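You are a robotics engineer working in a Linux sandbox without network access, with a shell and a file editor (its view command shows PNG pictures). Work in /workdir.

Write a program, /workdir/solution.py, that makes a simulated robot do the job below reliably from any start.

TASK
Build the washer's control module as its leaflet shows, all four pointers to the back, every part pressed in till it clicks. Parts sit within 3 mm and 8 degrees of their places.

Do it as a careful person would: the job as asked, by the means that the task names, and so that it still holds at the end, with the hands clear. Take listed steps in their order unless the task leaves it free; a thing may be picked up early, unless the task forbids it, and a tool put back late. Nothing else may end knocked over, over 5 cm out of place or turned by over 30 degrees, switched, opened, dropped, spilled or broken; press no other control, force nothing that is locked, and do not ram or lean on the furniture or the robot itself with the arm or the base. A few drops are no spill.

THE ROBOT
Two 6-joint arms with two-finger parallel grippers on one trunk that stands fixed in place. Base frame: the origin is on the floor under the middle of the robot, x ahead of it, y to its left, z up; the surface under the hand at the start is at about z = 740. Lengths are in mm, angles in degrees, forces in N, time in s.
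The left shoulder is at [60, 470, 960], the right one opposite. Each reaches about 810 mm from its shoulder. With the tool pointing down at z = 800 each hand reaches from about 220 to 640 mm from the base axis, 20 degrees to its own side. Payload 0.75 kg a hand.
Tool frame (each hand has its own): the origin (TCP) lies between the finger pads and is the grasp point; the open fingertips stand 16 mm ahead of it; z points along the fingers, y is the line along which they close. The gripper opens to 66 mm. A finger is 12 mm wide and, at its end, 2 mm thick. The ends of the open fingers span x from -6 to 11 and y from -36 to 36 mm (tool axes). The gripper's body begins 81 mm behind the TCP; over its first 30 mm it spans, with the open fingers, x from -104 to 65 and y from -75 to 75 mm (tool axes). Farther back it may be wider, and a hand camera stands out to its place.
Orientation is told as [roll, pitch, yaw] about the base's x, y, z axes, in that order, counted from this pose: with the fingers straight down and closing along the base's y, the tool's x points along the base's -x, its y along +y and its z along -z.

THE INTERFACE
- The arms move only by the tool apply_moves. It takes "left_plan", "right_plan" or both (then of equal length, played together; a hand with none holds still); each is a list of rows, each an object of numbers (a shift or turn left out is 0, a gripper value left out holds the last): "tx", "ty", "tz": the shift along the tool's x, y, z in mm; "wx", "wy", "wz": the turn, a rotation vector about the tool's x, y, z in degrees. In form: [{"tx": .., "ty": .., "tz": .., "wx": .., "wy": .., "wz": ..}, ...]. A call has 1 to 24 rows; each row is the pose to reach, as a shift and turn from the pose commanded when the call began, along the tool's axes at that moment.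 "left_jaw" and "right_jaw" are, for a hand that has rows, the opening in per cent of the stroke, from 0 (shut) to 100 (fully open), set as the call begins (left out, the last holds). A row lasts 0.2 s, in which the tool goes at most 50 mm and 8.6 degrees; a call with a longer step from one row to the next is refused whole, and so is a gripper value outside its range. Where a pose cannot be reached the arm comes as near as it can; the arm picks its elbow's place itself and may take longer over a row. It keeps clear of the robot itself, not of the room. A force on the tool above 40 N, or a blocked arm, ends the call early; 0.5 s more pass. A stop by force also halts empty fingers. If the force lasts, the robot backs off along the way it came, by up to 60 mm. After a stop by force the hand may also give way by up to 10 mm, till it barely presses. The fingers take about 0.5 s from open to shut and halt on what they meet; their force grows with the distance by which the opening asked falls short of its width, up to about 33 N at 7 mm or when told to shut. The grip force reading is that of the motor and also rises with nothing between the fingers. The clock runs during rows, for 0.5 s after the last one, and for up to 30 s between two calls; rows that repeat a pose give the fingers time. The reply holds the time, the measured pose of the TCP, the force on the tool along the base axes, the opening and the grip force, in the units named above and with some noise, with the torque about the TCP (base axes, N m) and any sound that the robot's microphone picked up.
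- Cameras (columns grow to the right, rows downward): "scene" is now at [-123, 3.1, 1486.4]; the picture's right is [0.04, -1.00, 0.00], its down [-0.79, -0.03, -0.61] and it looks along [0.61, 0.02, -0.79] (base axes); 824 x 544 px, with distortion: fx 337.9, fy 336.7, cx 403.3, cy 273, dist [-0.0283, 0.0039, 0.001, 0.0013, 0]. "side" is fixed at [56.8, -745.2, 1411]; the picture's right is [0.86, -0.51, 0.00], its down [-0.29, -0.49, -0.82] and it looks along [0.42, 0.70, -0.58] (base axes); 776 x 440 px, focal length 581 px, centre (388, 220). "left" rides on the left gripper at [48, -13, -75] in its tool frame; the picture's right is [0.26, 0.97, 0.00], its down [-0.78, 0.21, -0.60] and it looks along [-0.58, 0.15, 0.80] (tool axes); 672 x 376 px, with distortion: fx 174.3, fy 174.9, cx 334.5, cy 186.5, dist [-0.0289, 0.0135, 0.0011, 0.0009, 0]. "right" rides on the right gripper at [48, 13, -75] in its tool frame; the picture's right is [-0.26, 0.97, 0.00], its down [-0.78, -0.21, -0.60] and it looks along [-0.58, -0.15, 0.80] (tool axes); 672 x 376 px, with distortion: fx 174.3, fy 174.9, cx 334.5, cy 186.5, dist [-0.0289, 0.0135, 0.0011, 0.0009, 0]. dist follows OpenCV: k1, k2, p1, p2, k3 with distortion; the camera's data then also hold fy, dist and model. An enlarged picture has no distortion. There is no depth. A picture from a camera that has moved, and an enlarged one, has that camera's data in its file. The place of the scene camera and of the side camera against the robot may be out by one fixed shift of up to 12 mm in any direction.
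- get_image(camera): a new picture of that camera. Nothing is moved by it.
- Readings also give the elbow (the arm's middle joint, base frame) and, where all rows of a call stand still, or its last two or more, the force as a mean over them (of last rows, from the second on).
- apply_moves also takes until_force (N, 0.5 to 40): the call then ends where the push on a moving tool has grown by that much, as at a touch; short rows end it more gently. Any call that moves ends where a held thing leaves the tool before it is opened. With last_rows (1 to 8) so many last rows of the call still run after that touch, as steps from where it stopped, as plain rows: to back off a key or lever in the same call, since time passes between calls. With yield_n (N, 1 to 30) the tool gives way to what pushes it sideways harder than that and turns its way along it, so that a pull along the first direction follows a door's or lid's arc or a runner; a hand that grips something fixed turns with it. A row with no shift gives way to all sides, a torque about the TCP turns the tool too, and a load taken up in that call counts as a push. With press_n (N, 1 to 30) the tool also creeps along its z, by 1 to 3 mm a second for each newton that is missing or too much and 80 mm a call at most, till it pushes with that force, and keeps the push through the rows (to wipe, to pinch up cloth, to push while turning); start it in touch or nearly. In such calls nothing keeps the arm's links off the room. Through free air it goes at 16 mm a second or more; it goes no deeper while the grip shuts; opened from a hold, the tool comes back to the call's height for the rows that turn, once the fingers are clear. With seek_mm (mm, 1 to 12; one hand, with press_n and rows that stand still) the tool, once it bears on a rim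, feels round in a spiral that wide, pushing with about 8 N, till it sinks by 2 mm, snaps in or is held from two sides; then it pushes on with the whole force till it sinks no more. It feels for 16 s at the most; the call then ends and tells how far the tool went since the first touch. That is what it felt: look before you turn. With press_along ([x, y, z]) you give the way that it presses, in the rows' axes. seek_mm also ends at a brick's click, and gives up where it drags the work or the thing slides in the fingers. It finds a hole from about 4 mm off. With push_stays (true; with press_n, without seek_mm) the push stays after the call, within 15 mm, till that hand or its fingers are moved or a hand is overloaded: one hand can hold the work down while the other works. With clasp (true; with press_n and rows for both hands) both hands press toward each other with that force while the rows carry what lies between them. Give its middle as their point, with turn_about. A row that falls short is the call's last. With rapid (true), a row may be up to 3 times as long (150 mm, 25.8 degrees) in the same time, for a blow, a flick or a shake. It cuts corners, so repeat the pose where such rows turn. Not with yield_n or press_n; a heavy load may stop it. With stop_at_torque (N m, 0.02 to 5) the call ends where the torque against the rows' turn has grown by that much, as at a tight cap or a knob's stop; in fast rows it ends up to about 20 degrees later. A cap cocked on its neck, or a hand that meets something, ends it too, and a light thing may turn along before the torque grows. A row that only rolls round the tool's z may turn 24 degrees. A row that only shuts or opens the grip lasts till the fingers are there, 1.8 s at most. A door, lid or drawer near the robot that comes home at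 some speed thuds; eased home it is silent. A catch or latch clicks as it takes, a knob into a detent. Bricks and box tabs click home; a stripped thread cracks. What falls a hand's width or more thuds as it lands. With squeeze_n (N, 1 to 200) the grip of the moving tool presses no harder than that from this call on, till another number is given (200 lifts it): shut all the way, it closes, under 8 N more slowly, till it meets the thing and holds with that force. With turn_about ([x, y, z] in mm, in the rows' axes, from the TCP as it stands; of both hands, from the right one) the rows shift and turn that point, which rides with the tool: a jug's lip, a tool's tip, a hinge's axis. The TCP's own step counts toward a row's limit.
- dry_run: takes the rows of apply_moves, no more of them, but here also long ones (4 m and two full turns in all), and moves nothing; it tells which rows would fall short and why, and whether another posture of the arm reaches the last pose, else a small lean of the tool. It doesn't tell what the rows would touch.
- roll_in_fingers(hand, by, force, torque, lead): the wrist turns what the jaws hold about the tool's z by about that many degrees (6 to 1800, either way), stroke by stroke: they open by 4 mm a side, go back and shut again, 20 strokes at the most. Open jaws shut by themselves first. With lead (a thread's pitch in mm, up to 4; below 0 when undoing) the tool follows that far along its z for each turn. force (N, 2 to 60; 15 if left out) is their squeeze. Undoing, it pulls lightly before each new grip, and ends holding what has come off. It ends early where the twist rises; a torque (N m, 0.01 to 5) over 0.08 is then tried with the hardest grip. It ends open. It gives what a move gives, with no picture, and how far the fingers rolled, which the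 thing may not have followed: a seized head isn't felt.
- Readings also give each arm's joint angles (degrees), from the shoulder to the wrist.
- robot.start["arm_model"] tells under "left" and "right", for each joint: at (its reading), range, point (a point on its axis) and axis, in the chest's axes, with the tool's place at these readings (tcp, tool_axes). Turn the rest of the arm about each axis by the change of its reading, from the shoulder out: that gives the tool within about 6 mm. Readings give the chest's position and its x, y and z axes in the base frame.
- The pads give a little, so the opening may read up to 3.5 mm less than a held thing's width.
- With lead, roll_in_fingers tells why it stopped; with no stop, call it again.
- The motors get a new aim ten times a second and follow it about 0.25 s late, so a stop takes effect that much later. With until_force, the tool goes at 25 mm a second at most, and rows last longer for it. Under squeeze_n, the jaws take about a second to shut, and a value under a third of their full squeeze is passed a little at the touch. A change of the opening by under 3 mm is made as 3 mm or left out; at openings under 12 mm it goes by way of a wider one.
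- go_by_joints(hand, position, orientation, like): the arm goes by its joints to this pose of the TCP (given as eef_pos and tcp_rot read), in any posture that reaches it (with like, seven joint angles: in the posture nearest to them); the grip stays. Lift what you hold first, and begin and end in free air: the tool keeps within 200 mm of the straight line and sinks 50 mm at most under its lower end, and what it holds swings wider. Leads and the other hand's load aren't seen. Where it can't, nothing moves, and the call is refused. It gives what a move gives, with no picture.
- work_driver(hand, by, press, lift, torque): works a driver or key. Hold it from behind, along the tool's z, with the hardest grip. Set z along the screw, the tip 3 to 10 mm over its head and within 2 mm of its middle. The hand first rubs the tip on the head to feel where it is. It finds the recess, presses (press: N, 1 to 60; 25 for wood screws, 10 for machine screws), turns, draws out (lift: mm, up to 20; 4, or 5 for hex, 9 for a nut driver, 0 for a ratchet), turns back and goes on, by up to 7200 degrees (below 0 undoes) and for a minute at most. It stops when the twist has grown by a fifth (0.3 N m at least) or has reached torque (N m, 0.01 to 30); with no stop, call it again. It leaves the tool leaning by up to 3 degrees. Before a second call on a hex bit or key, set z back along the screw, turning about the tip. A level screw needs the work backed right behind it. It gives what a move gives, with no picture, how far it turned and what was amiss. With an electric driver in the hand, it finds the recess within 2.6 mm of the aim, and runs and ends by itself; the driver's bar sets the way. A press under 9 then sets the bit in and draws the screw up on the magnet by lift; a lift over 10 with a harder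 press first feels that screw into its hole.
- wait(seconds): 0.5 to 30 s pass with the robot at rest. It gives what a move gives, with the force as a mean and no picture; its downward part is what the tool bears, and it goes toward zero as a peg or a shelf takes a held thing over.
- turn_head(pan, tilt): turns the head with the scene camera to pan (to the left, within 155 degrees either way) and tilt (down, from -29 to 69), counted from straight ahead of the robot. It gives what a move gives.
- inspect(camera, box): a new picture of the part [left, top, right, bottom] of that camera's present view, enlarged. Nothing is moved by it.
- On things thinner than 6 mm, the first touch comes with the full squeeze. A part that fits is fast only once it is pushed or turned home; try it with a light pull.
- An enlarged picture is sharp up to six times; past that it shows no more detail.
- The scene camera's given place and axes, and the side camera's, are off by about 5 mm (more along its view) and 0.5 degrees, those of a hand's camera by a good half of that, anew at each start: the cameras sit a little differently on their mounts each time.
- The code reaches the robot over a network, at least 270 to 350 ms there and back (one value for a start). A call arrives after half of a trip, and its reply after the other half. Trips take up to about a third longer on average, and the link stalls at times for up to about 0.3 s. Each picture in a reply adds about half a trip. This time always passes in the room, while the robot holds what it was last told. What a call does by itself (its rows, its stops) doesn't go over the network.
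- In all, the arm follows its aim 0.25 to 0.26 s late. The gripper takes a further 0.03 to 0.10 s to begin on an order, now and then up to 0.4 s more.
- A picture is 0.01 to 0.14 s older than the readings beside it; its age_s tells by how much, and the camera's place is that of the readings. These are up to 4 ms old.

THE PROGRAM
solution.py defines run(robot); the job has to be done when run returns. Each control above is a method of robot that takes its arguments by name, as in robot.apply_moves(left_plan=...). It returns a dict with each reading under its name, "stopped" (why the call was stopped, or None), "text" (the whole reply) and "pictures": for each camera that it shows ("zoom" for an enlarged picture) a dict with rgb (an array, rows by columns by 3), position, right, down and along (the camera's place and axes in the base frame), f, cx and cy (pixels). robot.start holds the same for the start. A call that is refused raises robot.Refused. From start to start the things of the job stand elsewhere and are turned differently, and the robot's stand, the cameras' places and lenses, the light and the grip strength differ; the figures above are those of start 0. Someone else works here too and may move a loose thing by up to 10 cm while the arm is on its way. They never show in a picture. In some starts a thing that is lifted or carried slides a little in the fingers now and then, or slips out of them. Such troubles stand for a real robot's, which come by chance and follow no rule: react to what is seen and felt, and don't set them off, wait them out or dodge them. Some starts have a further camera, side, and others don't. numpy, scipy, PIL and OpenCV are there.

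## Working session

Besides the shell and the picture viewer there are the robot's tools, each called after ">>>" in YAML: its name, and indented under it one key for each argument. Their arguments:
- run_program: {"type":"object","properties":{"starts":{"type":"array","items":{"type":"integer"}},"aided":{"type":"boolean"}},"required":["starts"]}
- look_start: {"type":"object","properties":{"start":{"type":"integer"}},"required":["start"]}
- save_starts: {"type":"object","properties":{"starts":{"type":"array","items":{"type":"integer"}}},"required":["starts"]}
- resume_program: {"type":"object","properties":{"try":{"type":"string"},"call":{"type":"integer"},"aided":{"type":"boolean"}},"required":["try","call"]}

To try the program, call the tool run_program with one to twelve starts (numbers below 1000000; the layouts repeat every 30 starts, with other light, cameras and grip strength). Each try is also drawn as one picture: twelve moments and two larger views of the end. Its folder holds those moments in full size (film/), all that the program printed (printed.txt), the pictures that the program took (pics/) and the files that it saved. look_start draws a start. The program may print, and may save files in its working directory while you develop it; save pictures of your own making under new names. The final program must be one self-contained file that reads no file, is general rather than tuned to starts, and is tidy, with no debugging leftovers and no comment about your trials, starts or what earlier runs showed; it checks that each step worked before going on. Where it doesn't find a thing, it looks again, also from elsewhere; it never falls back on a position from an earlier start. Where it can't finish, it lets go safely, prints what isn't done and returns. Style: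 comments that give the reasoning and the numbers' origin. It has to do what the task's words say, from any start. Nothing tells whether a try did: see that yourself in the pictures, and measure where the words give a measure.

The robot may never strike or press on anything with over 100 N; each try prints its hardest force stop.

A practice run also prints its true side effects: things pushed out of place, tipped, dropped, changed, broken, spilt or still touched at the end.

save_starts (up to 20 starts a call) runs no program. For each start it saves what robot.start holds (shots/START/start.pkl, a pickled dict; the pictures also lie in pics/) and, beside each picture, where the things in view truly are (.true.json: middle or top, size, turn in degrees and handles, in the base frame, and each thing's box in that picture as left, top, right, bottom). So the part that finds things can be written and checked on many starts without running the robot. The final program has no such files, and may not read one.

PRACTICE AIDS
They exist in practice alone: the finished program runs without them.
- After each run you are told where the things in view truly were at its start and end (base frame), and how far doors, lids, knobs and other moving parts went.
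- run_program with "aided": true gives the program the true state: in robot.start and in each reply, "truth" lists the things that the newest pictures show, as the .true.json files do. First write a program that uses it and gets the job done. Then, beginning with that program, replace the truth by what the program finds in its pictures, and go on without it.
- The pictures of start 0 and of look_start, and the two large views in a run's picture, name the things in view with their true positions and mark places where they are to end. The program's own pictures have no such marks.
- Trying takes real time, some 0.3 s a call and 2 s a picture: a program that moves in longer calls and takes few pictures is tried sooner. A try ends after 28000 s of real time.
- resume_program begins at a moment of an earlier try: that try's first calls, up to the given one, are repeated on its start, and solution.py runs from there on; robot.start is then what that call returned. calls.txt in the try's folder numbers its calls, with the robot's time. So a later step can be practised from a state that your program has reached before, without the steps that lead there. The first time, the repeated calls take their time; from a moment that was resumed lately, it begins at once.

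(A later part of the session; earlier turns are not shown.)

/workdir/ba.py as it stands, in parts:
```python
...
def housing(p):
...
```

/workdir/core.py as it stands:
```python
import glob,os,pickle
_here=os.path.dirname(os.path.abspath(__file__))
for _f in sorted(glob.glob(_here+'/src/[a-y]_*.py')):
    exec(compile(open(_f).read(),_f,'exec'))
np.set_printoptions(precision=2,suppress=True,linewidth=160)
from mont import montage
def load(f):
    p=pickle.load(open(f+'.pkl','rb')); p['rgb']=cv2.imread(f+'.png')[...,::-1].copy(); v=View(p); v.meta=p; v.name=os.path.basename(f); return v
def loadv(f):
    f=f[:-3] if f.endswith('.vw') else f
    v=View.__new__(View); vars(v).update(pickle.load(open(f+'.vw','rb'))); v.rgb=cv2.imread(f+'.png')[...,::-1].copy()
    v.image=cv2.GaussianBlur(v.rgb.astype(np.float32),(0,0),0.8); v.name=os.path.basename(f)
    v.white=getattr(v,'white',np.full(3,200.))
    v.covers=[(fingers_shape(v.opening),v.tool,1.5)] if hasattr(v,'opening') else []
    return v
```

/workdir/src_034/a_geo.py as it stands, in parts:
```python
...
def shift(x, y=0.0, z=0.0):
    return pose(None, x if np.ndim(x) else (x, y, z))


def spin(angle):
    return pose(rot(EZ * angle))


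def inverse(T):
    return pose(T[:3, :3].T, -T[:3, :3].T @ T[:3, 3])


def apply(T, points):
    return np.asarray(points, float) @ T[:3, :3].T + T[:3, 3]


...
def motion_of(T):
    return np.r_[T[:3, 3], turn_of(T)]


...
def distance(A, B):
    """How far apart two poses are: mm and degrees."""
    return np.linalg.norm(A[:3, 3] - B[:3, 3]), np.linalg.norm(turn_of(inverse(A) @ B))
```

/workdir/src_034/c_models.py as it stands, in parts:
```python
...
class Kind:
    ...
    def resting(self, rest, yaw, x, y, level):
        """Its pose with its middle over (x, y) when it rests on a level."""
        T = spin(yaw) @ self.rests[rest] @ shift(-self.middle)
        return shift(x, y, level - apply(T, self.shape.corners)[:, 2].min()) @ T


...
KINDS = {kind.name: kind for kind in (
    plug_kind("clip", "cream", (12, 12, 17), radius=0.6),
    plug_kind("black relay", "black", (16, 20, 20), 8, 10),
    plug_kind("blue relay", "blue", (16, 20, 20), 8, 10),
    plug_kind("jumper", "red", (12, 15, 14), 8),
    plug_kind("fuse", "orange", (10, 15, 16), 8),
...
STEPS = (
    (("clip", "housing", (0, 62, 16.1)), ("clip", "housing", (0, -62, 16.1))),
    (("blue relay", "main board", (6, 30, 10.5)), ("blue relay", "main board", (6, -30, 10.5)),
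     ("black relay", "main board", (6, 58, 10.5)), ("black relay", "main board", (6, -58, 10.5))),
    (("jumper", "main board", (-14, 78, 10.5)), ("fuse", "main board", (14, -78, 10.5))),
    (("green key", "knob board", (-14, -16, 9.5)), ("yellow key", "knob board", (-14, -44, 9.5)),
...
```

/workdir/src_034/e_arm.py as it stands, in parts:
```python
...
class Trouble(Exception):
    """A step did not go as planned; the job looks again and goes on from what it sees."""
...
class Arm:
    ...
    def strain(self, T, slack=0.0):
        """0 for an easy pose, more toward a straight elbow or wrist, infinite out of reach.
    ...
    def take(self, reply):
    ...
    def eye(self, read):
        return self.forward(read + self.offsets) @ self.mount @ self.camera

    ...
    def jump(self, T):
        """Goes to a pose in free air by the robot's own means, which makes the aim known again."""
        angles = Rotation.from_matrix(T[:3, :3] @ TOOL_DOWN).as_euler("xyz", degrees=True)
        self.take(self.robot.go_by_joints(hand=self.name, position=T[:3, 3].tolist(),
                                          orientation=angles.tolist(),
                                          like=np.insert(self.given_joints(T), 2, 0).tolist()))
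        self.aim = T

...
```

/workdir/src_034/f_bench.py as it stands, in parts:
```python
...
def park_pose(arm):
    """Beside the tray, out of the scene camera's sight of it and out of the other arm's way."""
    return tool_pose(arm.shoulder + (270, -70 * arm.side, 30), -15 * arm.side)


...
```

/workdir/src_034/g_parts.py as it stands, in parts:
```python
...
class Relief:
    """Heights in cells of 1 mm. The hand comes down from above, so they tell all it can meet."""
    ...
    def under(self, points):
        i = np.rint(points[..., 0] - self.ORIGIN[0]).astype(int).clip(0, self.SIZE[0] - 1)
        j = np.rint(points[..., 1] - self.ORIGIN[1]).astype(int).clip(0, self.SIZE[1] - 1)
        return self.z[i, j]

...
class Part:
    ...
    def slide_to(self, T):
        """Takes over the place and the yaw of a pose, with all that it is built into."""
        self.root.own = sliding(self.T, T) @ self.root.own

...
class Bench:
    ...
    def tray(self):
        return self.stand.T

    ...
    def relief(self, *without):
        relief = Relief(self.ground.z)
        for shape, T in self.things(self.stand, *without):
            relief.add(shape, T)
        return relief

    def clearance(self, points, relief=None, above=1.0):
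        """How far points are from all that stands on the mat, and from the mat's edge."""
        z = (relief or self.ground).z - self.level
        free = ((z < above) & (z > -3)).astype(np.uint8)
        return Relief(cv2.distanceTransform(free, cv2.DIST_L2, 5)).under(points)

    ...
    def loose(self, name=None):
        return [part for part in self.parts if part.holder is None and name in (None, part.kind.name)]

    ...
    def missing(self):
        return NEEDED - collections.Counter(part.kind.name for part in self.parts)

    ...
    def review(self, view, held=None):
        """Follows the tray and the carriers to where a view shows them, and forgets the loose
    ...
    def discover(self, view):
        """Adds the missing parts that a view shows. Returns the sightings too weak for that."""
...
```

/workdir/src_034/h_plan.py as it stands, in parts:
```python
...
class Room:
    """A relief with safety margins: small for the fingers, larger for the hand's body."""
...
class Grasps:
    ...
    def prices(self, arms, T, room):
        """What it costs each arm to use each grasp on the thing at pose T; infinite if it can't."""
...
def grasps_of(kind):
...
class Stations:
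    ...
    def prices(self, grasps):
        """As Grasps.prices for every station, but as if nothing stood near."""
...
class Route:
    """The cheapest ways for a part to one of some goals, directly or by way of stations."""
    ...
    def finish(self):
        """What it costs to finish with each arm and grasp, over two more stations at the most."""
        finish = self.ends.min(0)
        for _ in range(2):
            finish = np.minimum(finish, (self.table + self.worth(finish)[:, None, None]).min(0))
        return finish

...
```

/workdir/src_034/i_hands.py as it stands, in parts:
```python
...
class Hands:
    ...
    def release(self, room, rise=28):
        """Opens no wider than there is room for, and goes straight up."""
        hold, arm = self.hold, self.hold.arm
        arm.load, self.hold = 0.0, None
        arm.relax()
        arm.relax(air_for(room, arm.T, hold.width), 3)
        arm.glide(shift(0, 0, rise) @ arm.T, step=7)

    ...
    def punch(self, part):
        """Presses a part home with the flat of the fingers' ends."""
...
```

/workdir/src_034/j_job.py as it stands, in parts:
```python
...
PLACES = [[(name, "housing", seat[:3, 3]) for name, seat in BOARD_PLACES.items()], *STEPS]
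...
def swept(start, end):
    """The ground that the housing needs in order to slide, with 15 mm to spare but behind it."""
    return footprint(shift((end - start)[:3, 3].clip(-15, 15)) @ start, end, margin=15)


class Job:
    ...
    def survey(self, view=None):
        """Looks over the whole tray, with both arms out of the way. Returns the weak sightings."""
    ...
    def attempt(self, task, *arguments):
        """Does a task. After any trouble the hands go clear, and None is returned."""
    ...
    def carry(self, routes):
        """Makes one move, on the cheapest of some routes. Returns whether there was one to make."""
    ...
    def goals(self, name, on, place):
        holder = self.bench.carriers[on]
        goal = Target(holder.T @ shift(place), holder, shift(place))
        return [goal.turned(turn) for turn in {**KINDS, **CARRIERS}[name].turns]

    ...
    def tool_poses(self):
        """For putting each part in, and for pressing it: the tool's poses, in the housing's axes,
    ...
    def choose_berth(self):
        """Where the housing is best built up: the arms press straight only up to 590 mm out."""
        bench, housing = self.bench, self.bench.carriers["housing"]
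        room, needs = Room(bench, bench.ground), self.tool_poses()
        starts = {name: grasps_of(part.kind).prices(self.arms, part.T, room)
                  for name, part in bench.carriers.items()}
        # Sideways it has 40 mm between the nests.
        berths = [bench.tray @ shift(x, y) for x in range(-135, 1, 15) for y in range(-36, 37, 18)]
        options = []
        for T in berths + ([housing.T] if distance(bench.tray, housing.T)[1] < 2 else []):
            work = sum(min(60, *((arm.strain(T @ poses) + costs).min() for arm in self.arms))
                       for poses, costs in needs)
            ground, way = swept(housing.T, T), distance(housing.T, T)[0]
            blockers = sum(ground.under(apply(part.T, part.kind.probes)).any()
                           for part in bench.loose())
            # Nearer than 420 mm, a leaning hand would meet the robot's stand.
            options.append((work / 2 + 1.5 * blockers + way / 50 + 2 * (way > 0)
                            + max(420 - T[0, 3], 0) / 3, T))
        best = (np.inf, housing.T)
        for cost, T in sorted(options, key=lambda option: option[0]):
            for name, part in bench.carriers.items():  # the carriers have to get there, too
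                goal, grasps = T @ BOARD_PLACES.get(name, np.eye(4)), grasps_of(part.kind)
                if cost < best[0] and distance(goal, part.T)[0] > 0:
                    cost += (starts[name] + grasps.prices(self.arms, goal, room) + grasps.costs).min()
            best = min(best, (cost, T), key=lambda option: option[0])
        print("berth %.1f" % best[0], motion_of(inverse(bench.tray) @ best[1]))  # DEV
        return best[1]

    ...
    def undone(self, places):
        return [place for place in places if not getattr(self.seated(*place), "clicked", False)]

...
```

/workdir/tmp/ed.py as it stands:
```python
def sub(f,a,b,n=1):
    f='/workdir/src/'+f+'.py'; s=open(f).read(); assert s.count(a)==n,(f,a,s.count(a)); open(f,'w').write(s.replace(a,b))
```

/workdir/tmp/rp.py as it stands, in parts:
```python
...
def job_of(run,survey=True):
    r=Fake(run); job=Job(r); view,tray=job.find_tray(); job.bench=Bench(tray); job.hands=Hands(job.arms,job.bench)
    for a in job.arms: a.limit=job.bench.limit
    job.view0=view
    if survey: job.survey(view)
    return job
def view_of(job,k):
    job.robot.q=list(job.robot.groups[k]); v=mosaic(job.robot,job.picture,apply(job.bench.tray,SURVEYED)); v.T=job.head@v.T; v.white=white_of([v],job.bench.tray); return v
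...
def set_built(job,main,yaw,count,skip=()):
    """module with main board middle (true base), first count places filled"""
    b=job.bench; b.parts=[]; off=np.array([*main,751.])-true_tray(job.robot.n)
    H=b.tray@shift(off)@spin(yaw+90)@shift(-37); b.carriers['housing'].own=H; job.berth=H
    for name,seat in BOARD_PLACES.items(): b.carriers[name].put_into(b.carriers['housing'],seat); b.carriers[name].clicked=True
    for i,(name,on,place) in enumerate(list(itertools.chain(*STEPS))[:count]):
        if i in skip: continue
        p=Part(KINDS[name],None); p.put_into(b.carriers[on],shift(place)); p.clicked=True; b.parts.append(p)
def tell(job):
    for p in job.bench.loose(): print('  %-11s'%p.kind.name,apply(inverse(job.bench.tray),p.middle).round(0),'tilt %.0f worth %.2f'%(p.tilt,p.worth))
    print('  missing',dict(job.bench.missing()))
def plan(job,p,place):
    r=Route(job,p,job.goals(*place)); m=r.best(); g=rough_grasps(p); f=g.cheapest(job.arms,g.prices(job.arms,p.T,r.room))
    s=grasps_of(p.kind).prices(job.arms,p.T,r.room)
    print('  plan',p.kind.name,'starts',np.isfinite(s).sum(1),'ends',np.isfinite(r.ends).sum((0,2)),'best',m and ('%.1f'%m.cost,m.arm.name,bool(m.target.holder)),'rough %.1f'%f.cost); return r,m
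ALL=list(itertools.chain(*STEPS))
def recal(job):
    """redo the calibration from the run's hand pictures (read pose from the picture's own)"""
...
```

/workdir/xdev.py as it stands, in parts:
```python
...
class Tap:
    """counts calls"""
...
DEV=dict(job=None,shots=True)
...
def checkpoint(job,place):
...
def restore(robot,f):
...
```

View /workdir/tmp/o.png

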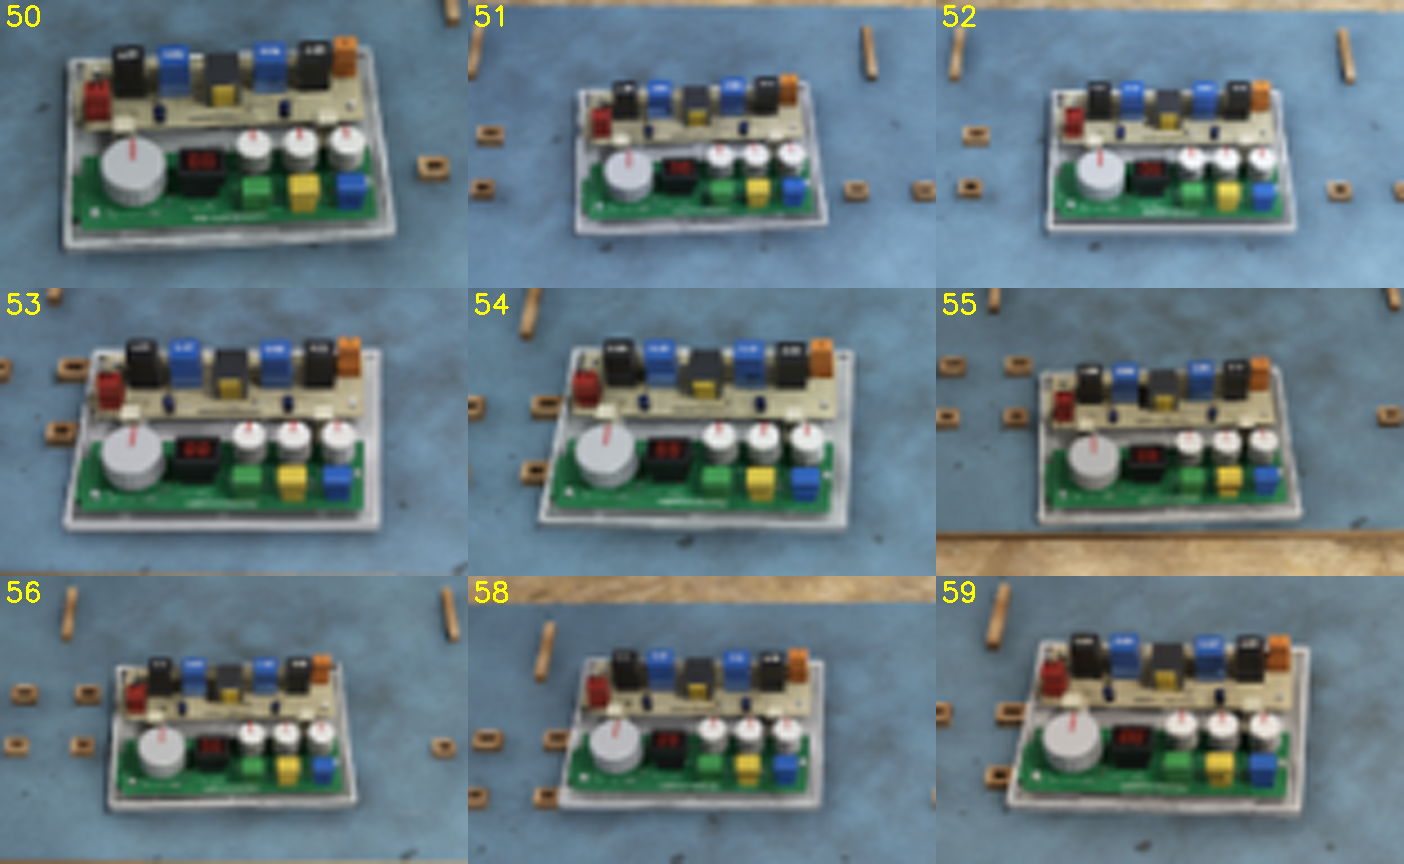

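```bash
cd /workdir; cat > tmp/t7.py <<'E'
from rp import *
job=job_of('035_start57',False); b=job.bench; b.review(job.view0); recal(job)
set_built(job,(518,127),-88,7); v=view_of(job,-1); b.review(v); b.discover(v); tell(job)
print('berth',motion_of(inverse(b.tray)@b.carriers['housing'].T), b.tray[:3,3])
pickle.dump(([(p.kind.name,p.T,p.worth) for p in b.loose()],b.carriers['housing'].T),open('/workdir/tmp/l57.pkl','wb'))
p=b.loose('fuse')[0]; t=time.time()
r,m=plan(job,p,ALL[7]); print(time.time()-t, r.thorough)
S=r.stations; both=np.isfinite(r.table).any(2).all(1)&np.isfinite(r.extra)
print('both arms',both.sum(),collections.Counter(tuple(apply(inverse(b.tray)@S.poses[t],p.kind.middle).round()[:2].tolist()) for t in np.flatnonzero(both)))
f=r.finish(); print('finish',np.isfinite(f).sum(1),f.min(1))
k=p.kind; G=grasps_of(k); floor=Room(b,Relief(b.level))
for x in range(20,-221,-20):
    row=''
    for y in range(100,-301,-20):
        q=apply(b.tray,(x,y,0)); best=np.inf
        for yaw in range(0,180,45):
            pr=(G.prices(job.arms,k.resting(0,yaw,q[0],q[1],b.level),floor)+G.costs).min(1); best=min(best,pr.max())
        air=b.clearance(q,r.room.relief)-k.radius
        row+=' %2s%s'%('%d'%best if best<99 else '..','*' if air>10 else '+' if air>4 else ' ')
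    print('%4d'%x,row)
E
time python tmp/t7.py 2>&1 | grep -v "^follows" | cut -c1-600
```

```text
left 8 [0.5 0.5 0.4 0.3 0.9 0.1 0.8 0.3]
True [ 1.29 -0.27  0.49 -2.92 -2.    1.44] [ 2.23  0.63 -0.71  0.04  0.05  0.  ]
right 8 [0.6 0.6 0.3 0.  0.2 0.4 0.6 0.3]
True [-0.93  0.15 -0.18  1.29 -1.21  1.81] [-5.32  2.41  0.01  0.22  0.01  0.  ]
  dial        [-155.  179.   10.] tilt 1 worth 1.24
  display     [-97. 336.  15.] tilt 1 worth 1.12
  knob        [-163. -176.   10.] tilt 0 worth 1.19
  knob        [-208. -331.   10.] tilt 0 worth 1.13
  green key   [  98. -289.    6.] tilt 90 worth 0.99
  blue key    [-157.  225.    6.] tilt 90 worth 0.99
  fuse        [-170.  285.    5.] tilt 90 worth 0.98
  yellow key  [-100. -237.    6.] tilt 90 worth 0.88
  knob        [ -16. -382.   -1.] tilt 0 worth 0.72
  missing {}
berth [-138.73    5.19    0.      0.      0.      1.93] [624.66 118.53 751.  ]
  plan fuse starts [48  0] ends [0 0] best None rough 3.9
5.910637140274048 True
both arms 164 Counter({(-195.0, -180.0): 12, (-195.0, -135.0): 12, (-184.0, -152.0): 12, (-184.0, -136.0): 12, (-195.0, -225.0): 8, (-157.0, -135.0): 8, (-184.0, -120.0): 8, (-168.0, -136.0): 8, (-168.0, -120.0): 8, (-152.0, -136.0): 8, (-152.0, -120.0): 8, (-136.0, -120.0): 8, (-120.0, -120.0): 8, (-104.0, -120.0): 8, (-157.0, -225.0): 7, (-184.0, -200.0): 6, (-195.0, -270.0): 4, (-88.0, -136.0): 4, (-88.0, -120.0): 4, (-72.0, -120.0): 4, (-157.0, -270.0): 2, (-81.0, -135.0): 2, (-114.0, -150.0): 2, (-56.0, -120.0): 1})
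finish [0 0] [inf inf]
  20  ..* ..* ..* ..* ..* ..* ..* ..* ..* ..* ..* ..* ..* ..  ..  ..+ ..* ..* ..+ ..  .. 
   0  ..* ..* ..* ..* ..* ..* ..* ..* ..* ..* ..* ..* ..* ..  ..  ..+ ..* ..* ..+ ..  .. 
 -20  ..* ..* ..* ..* ..* ..* ..* ..* ..* ..* ..* ..* ..* ..* ..+ ..* ..* ..* ..* ..* ..*
 -40  ..* ..* ..* ..* ..* ..* ..+ ..+ ..+ ..+ ..+ ..* ..* ..* ..* ..* ..* ..* ..* ..* ..*
 -60  ..  ..  ..  ..  ..  ..  ..  ..  ..  ..  ..   6* ..* ..* ..* ..* ..* ..* ..* ..* ..*
 -80  ..  ..  ..  ..  ..  ..  ..  ..  ..  ..  ..   3* ..* ..* ..* ..* ..  ..  ..  ..* ..*
-100  ..  ..  ..  ..  ..  ..   5  ..  ..  ..   3   2+  3   5  ..  ..   4  ..  ..  ..  .. 
-120  ..  ..  ..  ..  ..   5   3   2   5   3   2   1+  2   3   4   3   3  ..  ..  ..  .. 
-140  ..  ..  ..  ..   7   3   2   2   1   2   1   1*  1   2   2   2   3   3+ ..  ..+ ..+
-160  ..  ..  ..  ..   4   3   2   1   1   1   1   1+  1+  1   1   1   2*  3*  4* ..* ..*
-180  ..  ..  ..   5   3   2   1   1   1   1   1   0+  0*  1   1   1   1*  3*  3* ..* ..*
-200  ..  ..  ..   4   2   2   1   1   1   0   0   0   0   0   1   1   1   2   3   4  .. 
-220  ..  ..   5   3   2   1   1   1   0   0   0   0   0   0   0   1   1   1   3   3  .. 
real	0m44.699s
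user	0m43.863s
sys	0m0.483s
```

```bash
cd /workdir; cat > tmp/t8.py <<'E'
from rp import *
job=job_of('035_start57'); b=job.bench; recal(job)
berth=job.choose_berth(); print('chosen',motion_of(inverse(b.tray)@berth), len(job.robot.groups))
E
cat > tmp/t9.py <<'E'
from rp import *
job=job_of('035_start57',False); b=job.bench; b.review(job.view0); recal(job)
set_built(job,(518,127),-88,7); H=b.carriers['housing']; k=KINDS['fuse']; G=grasps_of(k)
for yaw in (0,2):
  for x in (-150,-135,-120):
    row=''
    for y in (36,18,5,-9,-18,-36):
        H.own=b.tray@shift(x,y)@spin(yaw); room=Room(b,b.relief())
        e=np.array([G.prices(job.arms,g.T,room)+G.costs for g in job.goals(*ALL[7])]); row+='  y%3d: %3d %3d %4.1f |'%(y,*np.isfinite(e).sum((0,2)),e.min())
    print(yaw,x,row)
E
(python tmp/t8.py 2>&1 | grep -v "^follows" > tmp/o1.txt & python tmp/t9.py 2>&1 | grep -v "^follows" > tmp/o2.txt; wait); cat tmp/o1.txt tmp/o2.txt
```

```text
berth 31.1 [-135.  -18.    0.    0.    0.    0.]
chosen [-135.  -18.    0.    0.    0.    0.] 64
0 -150   y 36:   8   0  3.0 |  y 18:   8   2  3.9 |  y  5:   0  42  2.7 |  y -9:   0  42  1.4 |  y-18:   0  60  1.1 |  y-36:   0  80  0.8 |
0 -135   y 36:   0   0  inf |  y 18:   0   0  inf |  y  5:   0   0  inf |  y -9:   0  12  3.4 |  y-18:   0  36  2.3 |  y-36:   0  72  1.2 |
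0 -120   y 36:   0   0  inf |  y 18:   0   0  inf |  y  5:   0   0  inf |  y -9:   0   0  inf |  y-18:   0   0  inf |  y-36:   0  40  3.0 |
2 -150   y 36:   6   0  3.0 |  y 18:   6   0  3.8 |  y  5:   0   0  inf |  y -9:   0  36  2.5 |  y-18:   0  38  1.7 |  y-36:   0  72  1.0 |
2 -135   y 36:   4   0  4.6 |  y 18:   0   0  inf |  y  5:   0   0  inf |  y -9:   0   0  inf |  y-18:   0   6  5.9 |  y-36:   0  48  1.9 |
2 -120   y 36:   0   0  inf |  y 18:   0   0  inf |  y  5:   0   0  inf |  y -9:   0   0  inf |  y-18:   0   0  inf |  y-36:   0   0  inf |
```

```bash
cd /workdir; grep -n "def strain" -A32 src/e_arm.py; python - <<'E'
import cv2,glob,numpy as np
fs=sorted(glob.glob('/workdir/runs/035_start57/film/*.png'))[3:9]
cv2.imwrite('/workdir/tmp/o.png',np.vstack([np.hstack([cv2.resize(cv2.imread(f)[130:250,140:400],None,fx=1.9,fy=1.9,interpolation=cv2.INTER_CUBIC) for f in fs[i:i+3]]) for i in (0,3)]))
E
```

```text
98:    def strain(self, T, slack=0.0):
99-        """0 for an easy pose, more toward a straight elbow or wrist, infinite out of reach.
100-
101-        A slack of 1 uses up some of the safety margins."""
102-        q = self.joints(T)
103-        read = q - self.offsets
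104-        with np.errstate(invalid="ignore"):
105-            fits = ((read > JOINT_LOW - 2 * slack) & (read < JOINT_HIGH + 2 * slack)).all(-1)
106-            fits &= (q[..., 2] > 29 - 5 * slack) & (q[..., 4] > 12 - 3 * slack) \
107-                & (np.abs(q[..., 3]) < 115 + 15 * slack)
108-        # The robot keeps its hands off its own stand, which reaches to about x = 180 and z = 830,
109-        # and off the arm's foot.
110-        bulk = np.einsum("...ij,kj->...ki", T[..., :3, :3], HAND_BULK) + T[..., None, :3, 3]
111-        fits &= ~(((bulk[..., 0] < 200 - 7 * slack) & (bulk[..., 2] < 855 - 7 * slack))
112-                  | (np.linalg.norm((bulk - self.shoulder)[..., :2], axis=-1) < 130 - 7 * slack)
113-                  ).any(-1)
114-        cost = ((48 - q[..., 2]).clip(0) / 14) ** 2 + ((30 - q[..., 4]).clip(0) / 14) ** 2 \
115-            + ((np.abs(q[..., 3]) - 70).clip(0) / 35) ** 2 + ((read[..., 1] - 62).clip(0) / 5) ** 2
116-        return np.where(fits, cost, np.inf)
117-
118-    def jacobian(self, q):
119-        """The TCP's shift (mm) and turn (degrees) in base axes for a degree of each joint."""
120-        T = self.forward(q)
121-        moved = [self.forward(q + 0.01 * step) for step in np.eye(6)]
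122-        return 100 * np.array([np.r_[M[:3, 3] - T[:3, 3], turn_of(M @ inverse(T))]
123-                               for M in moved]).T
124-
125-    def torques(self, q):
126-        """Each joint's torque, in N m, that pushes the TCP down with 1 N."""
127-        return -self.jacobian(q)[2] * 180 / np.pi / 1000
128-
129-    def lag(self, q, way):
130-        """Aim less reading of joints that turn backward (-1) or forward (1), or rest easy (0).
```

```bash
cd /workdir; grep -h "DRAG main\|DRAG knob" runs/0[23]*/printed.txt | head -8; cd tmp; cat > e4.py <<'E'
from ed import sub
sub('j_job','''        self.head = np.eye(4)  # the scene camera's true pose against its given one
''','''        self.head = np.eye(4)  # the scene camera's true pose against its given one
        self.astray = False    # whether the module has to go to its berth, however near that is
''')
sub('j_job','''    def choose_berth(self):
        """Where the housing is best built up: the arms press straight only up to 590 mm out."""
''','''    def berths(self):
        """Poses at which the housing can stand; sideways it has 40 mm between the nests."""
        return [self.bench.tray @ shift(x, y) for x in range(-135, 1, 15) for y in range(-36, 37, 18)]

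    def work(self, T, needs):
        """What some sets of tool poses cost with the housing at a pose; 60 for one out of reach."""
        return sum(min(60, *((arm.strain(T @ poses) + costs).min() for arm in self.arms))
                   for poses, costs in needs)

    def choose_berth(self):
        """Where the housing is best built up: the arms press straight only up to 590 mm out."""
''')
sub('j_job','''        # Sideways it has 40 mm between the nests.
        berths = [bench.tray @ shift(x, y) for x in range(-135, 1, 15) for y in range(-36, 37, 18)]
        options = []
        for T in berths + ([housing.T] if distance(bench.tray, housing.T)[1] < 2 else []):
            work = sum(min(60, *((arm.strain(T @ poses) + costs).min() for arm in self.arms))
                       for poses, costs in needs)
''','''        options = []
        for T in self.berths() + ([housing.T] if distance(bench.tray, housing.T)[1] < 2 else []):
''')
sub('j_job','''            options.append((work / 2 + 1.5 * blockers + way / 50 + 2 * (way > 0)
''','''            options.append((self.work(T, needs) / 2 + 1.5 * blockers + way / 50 + 2 * (way > 0)
''')
sub('j_job','''    def bring_housing(self):
''','''    def change_berth(self, name, on, place):
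        """Where the module stands, no hand reaches a seat. The new berth suits that seat most of
        all, and then the ones that come after it."""
        if name in KINDS:
            first = list(itertools.chain(*STEPS)).index((name, on, place))
            needs, here = self.tool_poses()[2 * first:], self.bench.carriers["housing"].T
            self.berth = min(self.berths(), key=lambda T: self.work(T, needs + 3 * needs[:2]) / 2
                             + distance(here, T)[0] / 50 + max(420 - T[0, 3], 0) / 3)
            self.astray = True
        raise Trouble(f"no hand reaches the seat of the {name}")

    def bring_housing(self):
''')
sub('j_job','''            else off < 30 and turned < 8 and housing.tilt < 1.5
''','''            else off < 30 and turned < 8 and housing.tilt < 1.5 and not self.astray
''')
sub('j_job','''            part.slide_to(hold.T)
            hands.release(ground)
            hands.stale = True
''','''            part.slide_to(hold.T)
            hands.release(ground)
            hands.stale, self.astray = True, False
''')
sub('j_job','''            if part is not None:
                hands.punch(part)
                continue
''','''            if part is not None:
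                if not hands.punch(part):
                    self.change_berth(name, on, place)
                continue
''')
sub('j_job','''            if not self.carry([Route(self, part, self.goals(name, on, place)) for part in parts]):
''','''            routes = [Route(self, part, self.goals(name, on, place)) for part in parts]
            if hands.hold is None and routes and not np.isfinite([r.ends for r in routes]).any():
                self.change_berth(name, on, place)
            if not self.carry(routes):
''')
sub('j_job','''        """Brings a part into its place and presses it home. Returns whether it has clicked."""
        bench, hands = self.bench, self.hands
''','''        """Brings a part into its place and presses it home. Returns whether it has clicked."""
        bench, hands, self.astray = self.bench, self.hands, False
''')
sub('i_hands','''        """Presses a part home with the flat of the fingers' ends."""''','''        """Presses a part home with the flat of the fingers' ends. Returns whether a hand can try."""''')
sub('i_hands','''            raise Trouble(f"no hand can press on the {kind.name}")
''','''            return False
''')
sub('i_hands','''            raise Trouble(f"the {kind.name} is no longer in its seat")
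''','''            raise Trouble(f"the {kind.name} is no longer in its seat")
        return True
''')
E
python e4.py; cd ..; cat > tmp/t10.py <<'E'
from rp import *
job=job_of('035_start57',False); b=job.bench; b.review(job.view0); recal(job)
L,HT=pickle.load(open('/workdir/tmp/l57.pkl','rb'))
for count in (7,8,12):
    set_built(job,(518,127),-88,count); H=b.carriers['housing']; H.own=HT; t=time.time()
    for n,T,w in L:
        if b.missing()[n]: b.parts.append(Part(KINDS[n],T,w))
    try: job.change_berth(*ALL[count])
    except Trouble as e: print(e,motion_of(inverse(b.tray)@job.berth),'%.0fs'%(time.time()-t))
    g=swept(H.T,job.berth); print(' blockers',[p.kind.name for p in b.loose() if g.under(apply(p.T,p.kind.probes)).any()])
    job.clear=lambda *a:True; job.hands.pick=lambda *a:False; job.bring_housing()
    H.own=job.berth; room=Room(b,b.relief())
    print(' ends',[int(np.isfinite([grasps_of(KINDS[p[0]]).prices(job.arms,g.T,room) for g in job.goals(*p)]).sum()) for p in ALL[count:]])
E
python tmp/t10.py 2>&1 | grep -v "^follows"; grep -n "def checkpoint" -A28 xdev.py; grep -n "def cached_calibration" -A10 xdev.py; sed -n '/^def run/,$p' xdev.py | head -30; awk '$0~/go_by_joints/' runs/035_start57/calls.txt | cut -c1-60 | awk 'NR>18 && NR<60' | tr '\n' ';'
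```

```text
no hand reaches the seat of the fuse [-135.   36.    0.    0.    0.    0.] 8s
 blockers []
  DRAG knob board left 1.4 31.03343176319762 1.9340670788148453
 ends [0, 684, 666, 660, 708, 425, 450, 423, 505]
no hand reaches the seat of the green key [-135.   -0.    0.    0.    0.    0.] 7s
 blockers []
  DRAG knob board left 1.4 6.393570623735824 1.9340670788148453
 ends [676, 678, 678, 656, 406, 427, 381, 495]
no hand reaches the seat of the knob [-135.   -0.    0.    0.    0.    0.] 5s
 blockers []
  DRAG knob board left 1.4 6.393570623735824 1.9340670788148453
 ends [299, 195, 270, 331]
89:def checkpoint(job,place):
90-    print('PLACE[%d %.0fs cpu %.0f real %.0f]'%(job.robot.n,job.robot.clock,time.process_time(),time.time()-T0),place[0],tuple(float(x) for x in place[2]))
91-    if job.hands.hold is not None or not DEV['shots']: return
92-    b=job.bench; allp=[*b.carriers.values(),*b.parts]
93-    st=dict(n=job.robot.n,arms=[{k:getattr(a,k) for k in ARMKEYS} for a in job.arms],tray=b.tray,head=job.head,picture=job.picture,berth=job.berth,
94-        parts=[(p.kind.name,p.own,p.worth,None if p.holder is None else p.holder.kind.name,p.clicked) for p in allp])
95-    for d in [st['picture']]+[a['picture'] for a in st['arms']]: pass
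96-    def slim(p): return dict(p,rgb=np.broadcast_to(np.uint8(0),p['rgb'].shape).shape)
97-    st['picture']=slim(st['picture'])
98-    for a in st['arms']: a['picture']=slim(a['picture'])
99-    pickle.dump(st,open('ck%04d.pkl'%job.robot.n,'wb'))
100-def restore(robot,f):
101-    st=pickle.load(open(f,'rb')); job=Job.__new__(Job); job.robot=robot; robot.n=st['n']; job.tables,job.troubles={},0; job.mishaps=(Trouble, robot.Refused, ArithmeticError, LookupError, ValueError)
102-    def fat(p): return dict(p,rgb=np.zeros(p['rgb'],np.uint8))
103-    job.arms=[]
104-    for d in st['arms']:
105-        a=Arm.__new__(Arm); vars(a).update(d); a.robot=robot; a.picture=fat(d['picture']); job.arms.append(a)
106-    job.head,job.picture,job.berth=st['head'],fat(st['picture']),st['berth']
107-    b=job.bench=Bench(st['tray']); job.hands=Hands(job.arms,b); b.limit=job.arms[0].limit
108-    for name,own,worth,holder,clicked in st['parts']:
109-        p=b.carriers[name] if name in CARRIERS else Part(KINDS[name],own,worth)
110-        p.own,p.clicked,p.holder=own,clicked,holder and b.carriers[holder]
111-        if name in KINDS: b.parts.append(p)
112-    return job
113-def run(robot):
114-    import contextlib, traceback
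115-    robot=Tap(robot)
116-    with open('log.txt','w',buffering=1) as f, contextlib.redirect_stdout(f):
117-        try:
45:def cached_calibration(arm):
46-    if not os.path.exists(cache_file(arm)): return False
47-    tray,arm.offsets,arm.mount,base,arm.learnt,arm.white=pickle.load(open(cache_file(arm),'rb'))
48-    arm.base=DEV['job'].bench.tray@inverse(tray)@base; return True
49-def cache_calibration(arm):
50-    pickle.dump((DEV['job'].bench.tray,arm.offsets,arm.mount,arm.base,arm.learnt,arm.white),open(cache_file(arm),'wb'))
51-    print('calibrated',arm.name,arm.offsets,motion_of(arm.mount),arm.learnt.ravel())
52-def dev_survey(job,view):
53-    b=job.bench; n=job.robot.n
54-    im=None
55-    for shape,T in b.things(b.stand): im=draw(view,shape,T,(),im)
def run(robot):
    import contextlib, traceback
    robot=Tap(robot)
    with open('log.txt','w',buffering=1) as f, contextlib.redirect_stdout(f):
        try:
            if robot.start.get('clock',0)>1:
                job=DEV['job']=restore(robot,open('/workdir/resume_%d.txt'%start_number()).read().strip())
                for place in job.undone(list(itertools.chain(*PLACES)))[:1]: checkpoint(job,place); job.attempt(job.fill,*place)
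            else:
                job=DEV['job']=Job(robot); job.prepare()
            job.build(); job.finish(); job.survey()
        except Exception: traceback.print_exc(file=f)
    job=DEV['job']; left=job.undone(list(itertools.chain(*PLACES)))
    print('calls',robot.n,'troubles',job.troubles,'cpu %.0f'%time.process_time(),'undone',[p[0] for p in left])
922 2091.7 s go_by_joints;945 2136.6 s go_by_joints;967 2180.5 s go_by_joints;989 2223.9 s go_by_joints;1010 2265.0 s go_by_joints;1032 2308.2 s go_by_joints;1054 2351.6 s go_by_joints;1077 2396.3 s go_by_joints;1099 2439.2 s go_by_joints;1122 2484.5 s go_by_joints;1143 2525.9 s go_by_joints;1165 2569.0 s go_by_joints;1190 2617.7 s go_by_joints;1212 2660.6 s go_by_joints;1233 2701.6 s go_by_joints;1255 2744.8 s go_by_joints;1277 2787.3 s go_by_joints;1298 2828.9 s go_by_joints;1319 2869.8 s go_by_joints;1340 2911.0 s go_by_joints;1361 2952.7 s go_by_joints;1383 2996.0 s go_by_joints;1405 3038.8 s go_by_joints;1427 3081.9 s go_by_joints;1449 3125.0 s go_by_joints;1470 3166.2 s go_by_joints;1493 3211.3 s go_by_joints;1517 3257.4 s go_by_joints;1538 3298.6 s go_by_joints;1559 3339.7 s go_by_joints;1582 3383.8 s go_by_joints;1604 3426.7 s go_by_joints;1626 3469.4 s go_by_joints;1648 3511.9 s go_by_joints;1673 3560.4 s go_by_joints;1695 3603.6 s go_by_joints;1717 3646.6 s go_by_joints;1739 3688.8 s go_by_joints;1763 3734.9 s go_by_joints;1784 3775.7 s go_by_joints;1805 3816.6 s go_by_joints;
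```

```bash
cd /workdir; grep -c "DRAG main\|DRAG knob" runs/0[23]*/log.txt | grep -v ":0"; grep -n "ARMKEYS=" xdev.py; sed -n '/^class Arm/,/def forward/p' src/e_arm.py | head -60; grep go_by_joints runs/035_start57/calls.txt | cut -c1-14 | head -19 | tr '\n' ';'; cd tmp; cat > e5.py <<'E'
from ed import sub
sub('j_job','''    def work(self, T, needs):
        """What some sets of tool poses cost with the housing at a pose; 60 for one out of reach."""
        return sum(min(60, *((arm.strain(T @ poses) + costs).min() for arm in self.arms))
                   for poses, costs in needs)
''','''    def work(self, T, needs, rises=(0,)):
        """What some sets of tool poses cost with the housing at a pose; 60 for one out of reach."""
        return sum(min(60, *((sum(arm.strain(shift(0, 0, z) @ T @ poses) for z in rises) + costs).min()
                             for arm in self.arms)) for poses, costs in needs)
''')
sub('j_job','''        all, and then the ones that come after it."""
''','''        all, with the way down to it, and then the ones that come after it."""
''')
sub('j_job','''            self.berth = min(self.berths(), key=lambda T: self.work(T, needs + 3 * needs[:2]) / 2
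                             + distance(here, T)[0] / 50 + max(420 - T[0, 3], 0) / 3)
''','''            self.berth = min(self.berths(), key=lambda T: self.work(T, needs[:2], (0, 70))
                             + self.work(T, needs) / 2 + distance(here, T)[0] / 50
                             + max(420 - T[0, 3], 0) / 3)
''')
E
python e5.py; cd ..; python tmp/t10.py 2>&1 | grep -v "^follows"
```

```text
runs/028_start5/log.txt:1
runs/030_start8/log.txt:1
88:ARMKEYS='offsets mount base learnt white aim read opening load limit clicks camera picture shoulder side name force'.split()
class Arm:
    """One arm. Joint angles and poses are the true ones unless they are called read or aimed."""

    def __init__(self, robot, name):
        self.robot, self.name, self.side = robot, name, (1 if name == "right" else -1)
        model = robot.start["arm_model"][name]
        self.shoulder = np.array(robot.start["chest position"]).round() + model["point"][1]
        self.offsets = np.zeros(6)  # true less read joint angles
        self.base = np.eye(4)       # the arm's true stand against its given one
        self.mount = np.eye(4)      # the camera's true place against its given one, in tool axes
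        self.picture = robot.start["pictures"][name]
        self.clicks = 0             # how often something was heard to snap in
        self.take(robot.start)
        self.camera = inverse(self.given_pose(self.read)) @ View(self.picture).T
        self.aim = self.given_pose(self.read)
        self.white = np.full(3, 200.0)  # how white looks to its camera
        self.learnt = np.zeros((2, 6))  # what the lag is out by, turning backward and forward
        self.load = 0.0                 # the weight in the fingers, in N
        self.limit = np.inf             # the x that the hand's body stays before as it travels

    # Kinematics

    def forward(self, q):
1 2.2 s go_by_;2 4.7 s go_by_;34 115.8 s go_;59 201.9 s go_;167 454.1 s go;208 527.3 s go;264 644.7 s go;405 914.2 s go;406 915.4 s go;423 951.4 s go;424 952.5 s go;448 1014.5 s g;491 1113.7 s g;568 1287.5 s g;635 1435.8 s g;660 1491.9 s g;820 1868.7 s g;901 2047.3 s g;922 2091.7 s g;no hand reaches the seat of the fuse [-135.  -18.    0.    0.    0.    0.] 8s
 blockers []
  DRAG knob board left 1.4 23.489990942538178 1.9340670788148453
 ends [36, 664, 684, 676, 654, 392, 424, 321, 491]
no hand reaches the seat of the green key [-135.   -0.    0.    0.    0.    0.] 6s
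 blockers []
  DRAG knob board left 1.4 6.393570623735824 1.9340670788148453
 ends [676, 678, 678, 656, 406, 427, 381, 495]
no hand reaches the seat of the knob [-135.   -0.    0.    0.    0.    0.] 4s
 blockers []
  DRAG knob board left 1.4 6.393570623735824 1.9340670788148453
 ends [299, 195, 270, 331]
```

```bash
cd /workdir/tmp; cat > e6.py <<'E'
from ed import sub
sub('j_job','''        all, with the way down to it, and then the ones that come after it."""
''','''        all, with the way down to it and 6 mm to spare, and then the ones that come after it."""
''')
sub('j_job','''            self.berth = min(self.berths(), key=lambda T: self.work(T, needs[:2], (0, 70))
                             + self.work(T, needs) / 2 + distance(here, T)[0] / 50
                             + max(420 - T[0, 3], 0) / 3)
''','''            self.berth = min(self.berths(), key=lambda T: sum(
                self.work(shift(x) @ T, needs[:2], (0, 70)) for x in (0, 6))
                + self.work(T, needs) / 2 + distance(here, T)[0] / 50 + max(420 - T[0, 3], 0) / 3)
''')
sub('j_job','''        return sum(min(60, *((sum(arm.strain(shift(0, 0, z) @ T @ poses) for z in rises) + costs).min()
                             for arm in self.arms)) for poses, costs in needs)
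''','''        return sum(min(60, *(sum((arm.strain(shift(0, 0, z) @ T @ poses) for z in rises), costs).min()
                             for arm in self.arms)) for poses, costs in needs)
''')
E
python e6.py; cd ..; python tmp/t10.py 2>&1 | grep -v "^follows" | head -4; sed -n '/def take/,/^    def [a-z]*(/p' src/e_arm.py; sed -n '/def jump/,/^    def [a-z]*(/p' src/e_arm.py; grep -B1 -A12 "DRAG main\|DRAG knob" runs/028_start5/log.txt runs/030_start8/log.txt | cut -d- -f2- | cut -c1-130 | head -34
cat > tmp/ck57.py <<'E'
from rp import *
job=job_of('035_start57',False); b=job.bench; b.review(job.view0); recal(job)
L,HT=pickle.load(open('/workdir/tmp/l57.pkl','rb'))
set_built(job,(518,127),-88,7); b.carriers['housing'].own=HT; job.berth=b.tray@shift(-135,-18)
K='offsets mount base learnt white aim read opening load limit clicks camera picture shoulder side name force'.split()
slim=lambda p:dict(p,rgb=p['rgb'].shape)
st=dict(n=901,arms=[{k:getattr(a,k) for k in K} for a in job.arms],tray=b.tray,head=job.head,picture=slim(job.picture),berth=job.berth,
  parts=[(p.kind.name,p.own,p.worth,None if p.holder is None else p.holder.kind.name,p.clicked) for p in [*b.carriers.values(),*b.parts]])
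for a in st['arms']: a['picture']=slim(a['picture'])
pickle.dump(st,open('/workdir/tmp/ck57.pkl','wb'))
E
python tmp/ck57.py >/dev/null; cat > tmp/x57.py <<'E'
def run(robot):
    import contextlib, traceback
    robot=Tap(robot)
    with open('log.txt','w',buffering=1) as f, contextlib.redirect_stdout(f):
        try:
            job=DEV['job']=restore(robot,'/workdir/tmp/ck57.pkl'); job.astray=False
            for a in job.arms: a.take(robot.start)
            for a in job.arms: a.jump(park_pose(a))
            job.survey()
            for place in job.undone(PLACES[3])+[PLACES[4][0]]:
                for _ in range(4):
                    any(job.attempt(job.bring_housing) for _ in range(5))
                    checkpoint(job,place)
                    if job.attempt(job.fill,*place) is not None: break
            job.finish(); job.survey()
        except Exception: traceback.print_exc(file=f)
    print('undone',[p[0] for p in job.undone(list(itertools.chain(*PLACES)))])
E
./mk.sh tmp/x57.py
```

```text
no hand reaches the seat of the fuse [-135.  -36.    0.    0.    0.    0.] 9s
 blockers []
  DRAG knob board left 1.4 41.36038688939397 1.9340670788148453
 ends [72, 686, 664, 652, 660, 349, 400, 307, 481]
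    def take(self, reply):
        self.reply = reply
        self.clicks += "snap" in reply.get("text", "")
        turn = Rotation.from_euler("xyz", reply[self.name + "_tcp_rot"], degrees=True).as_matrix()
        self.read = self.given_joints(pose(turn @ TOOL_DOWN, reply[self.name + "_eef_pos"]))
        if np.isnan(self.read).any():
            self.read = np.delete(reply[self.name + "_joint angles"], 2)
        self.opening = reply[self.name + "_opening"]
        self.force = np.array(reply[self.name + "_contact_force"], float)

    @property
    def q(self):
    def jump(self, T):
        """Goes to a pose in free air by the robot's own means, which makes the aim known again."""
        angles = Rotation.from_matrix(T[:3, :3] @ TOOL_DOWN).as_euler("xyz", degrees=True)
        self.take(self.robot.go_by_joints(hand=self.name, position=T[:3, 3].tolist(),
                                          orientation=angles.tolist(),
                                          like=np.insert(self.given_joints(T), 2, 0).tolist()))
        self.aim = T

    def pushing(self, q, force, aside=(0.0, 0.0)):
      follow 6 [1.44 0.58 4.87] [-0.03 -0.34 -0.31 -0.14  0.35 -0.13] [ 0.01 -1.   -1.    0.99  1.   -1.  ]
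runs/028_start5/log.txt:  DRAG main board left 1.1 136.8058510803141 0.23632222281953175
      follow 32 [-0.44  0.62 -1.33] [-0.02 -0.22  0.75 -0.28 -0.61  0.06] [-0.1  1.   1.  -1.  -1.   1. ]
    locate main board 0.89 [-0.23  0.02  0.19  0.02 -0.25 -0.15]
      shot 272
      follow 2 [-0.7   1.31  1.82] [ 0.01 -0.58  0.87 -0.43 -0.26  0.23] [ 0.29 -1.    1.   -1.   -1.    1.  ]
      follow 3 [-0.27 -0.05  2.  ] [-0.   -0.43  0.52 -0.06 -0.3  -0.06] [ 0.  1.  1. -1. -1.  1.]
      settle [-0.24 -0.1   2.02] 0.26
      settle [ 0.84 -1.18  2.04] 0.61
      settle [-0.08  0.14  1.82] 0.21
    locate main board 0.92 [ 0.07  0.05  0.19  0.11 -0.57  0.16]
      shot 277
      follow 4 [ 0.18 -1.05  1.99] [ 0.04 -0.24  0.18 -0.01 -0.27 -0.1 ] [ 0.51  1.    1.   -1.   -1.    1.  ]
      settle [ 0.22 -1.13  2.04] 0.36
-
      follow 6 [-1.77  0.87  1.92] [ 0.12 -0.48  0.46 -0.09  0.14  0.04] [ 0.09 -1.   -0.33  1.    1.   -1.  ]
runs/030_start8/log.txt:  DRAG knob board left 1.4 19.983946042804465 9.923619951630073
      follow 30 [-1.04 -0.29 -0.34] [ 0.01 -0.12  0.28  0.25 -0.21 -0.22] [-0.2   1.    1.   -0.78 -1.    1.  ]
    locate knob board 0.92 [-1.07 -0.42  1.93 -0.05  0.05 -0.01]
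      shot 763
      follow 2 [ 0.23 -0.98  1.33] [ 0.05 -0.08 -0.12  0.04  0.02 -0.04] [ 1.   -1.    1.    1.   -0.74 -1.  ]
      follow 3 [ 0.92 -2.02  2.05] [ 0.05  0.13 -0.7   0.16  0.47  0.04] [ 0.32  1.    1.   -0.03 -1.    0.54]
      settle [ 0.92 -2.06  2.05] 0.18
      settle [-0.29 -1.43  0.88] 0.38
      settle [-0.15 -2.71  0.93] 0.66
      settle [-0.66  0.62 -2.32] 0.31
    locate knob board 0.91 [-0.02 -0.04  1.92  0.02  0.1  -0.03]
      shot 769
      follow 4 [ 0.41 -1.73  1.52] [ 0.   -0.07 -0.21  0.32 -0.02 -0.11] [ 0.23  1.    0.73 -0.77 -1.    0.83]
```

>>> resume_program:
  try: "035_start57"
  call: 901

```text
start 57: the program ran to its end; ended at 2741 s after 340 calls; force stops 0; side effects: none; picture: runs/036_start57/film.png
truly, at the start (base frame, mm): nylon clip middle [382.0, 8.0, 751.0], turned 170.0 degrees; nylon clip middle [435.0, 114.0, 758.0], turned -41.0 degrees; main circuit board middle [656.0, 350.0, 773.0], turned -90.0 degrees; knob circuit board middle [656.0, -110.0, 772.0], turned -90.0 degrees; black relay middle [411.0, 240.0, 759.0], turned -55.0 degrees; blue relay middle [486.0, 204.0, 759.0], turned 28.0 degrees; blue relay middle [445.0, 453.0, 759.0], turned 166.0 degrees; black relay middle [462.0, 394.0, 759.0], turned 47.0 degrees; jumper plug middle [707.0, 397.0, 757.0], turned 79.0 degrees; plug-in fuse middle [736.0, 261.0, 745.0], turned 88.0 degrees; cycle dial middle [486.0, 58.0, 760.0], turned -113.0 degrees; option knob middle [457.0, -56.0, 760.0], turned 44.0 degrees; option knob middle [412.0, -211.0, 760.0], turned 101.0 degrees; option knob middle [604.0, -261.0, 749.0], turned -162.0 degrees; display module middle [523.0, 456.0, 761.0], turned -71.0 degrees; green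 key middle [715.0, -169.0, 757.0], turned 92.0 degrees
truly, at the end (base frame, mm): nylon clip middle [487.0, 22.0, 772.0], turned -91.0 degrees; nylon clip middle [487.0, 146.0, 772.0], turned -90.0 degrees; main circuit board middle [524.0, 84.0, 777.0], turned -90.0 degrees; knob circuit board middle [450.0, 84.0, 776.0], turned -90.0 degrees; black relay middle [529.0, 25.0, 784.0], turned 88.0 degrees; blue relay middle [530.0, 54.0, 783.0], turned 89.0 degrees; blue relay middle [530.0, 113.0, 784.0], turned 89.0 degrees; black relay middle [530.0, 141.0, 784.0], turned 89.0 degrees; jumper plug middle [510.0, 162.0, 780.0], turned 89.0 degrees; plug-in fuse middle [538.0, 6.0, 782.0], turned 89.0 degrees; cycle dial middle [465.0, 299.0, 760.0], turned 90.0 degrees; option knob middle [457.0, -56.0, 760.0], turned 44.0 degrees; option knob middle [411.0, -211.0, 760.0], turned 100.0 degrees; option knob middle [604.0, -261.0, 749.0], turned -162.0 degrees; display module middle [523.0, 456.0, 761.0], turned -72.0 degrees; green key middle [436.0, 68.0, 779.0], turned 90.0 degrees
undone ['yellow key', 'blue key', 'display', 'knob', 'knob', 'knob', 'dial']
```

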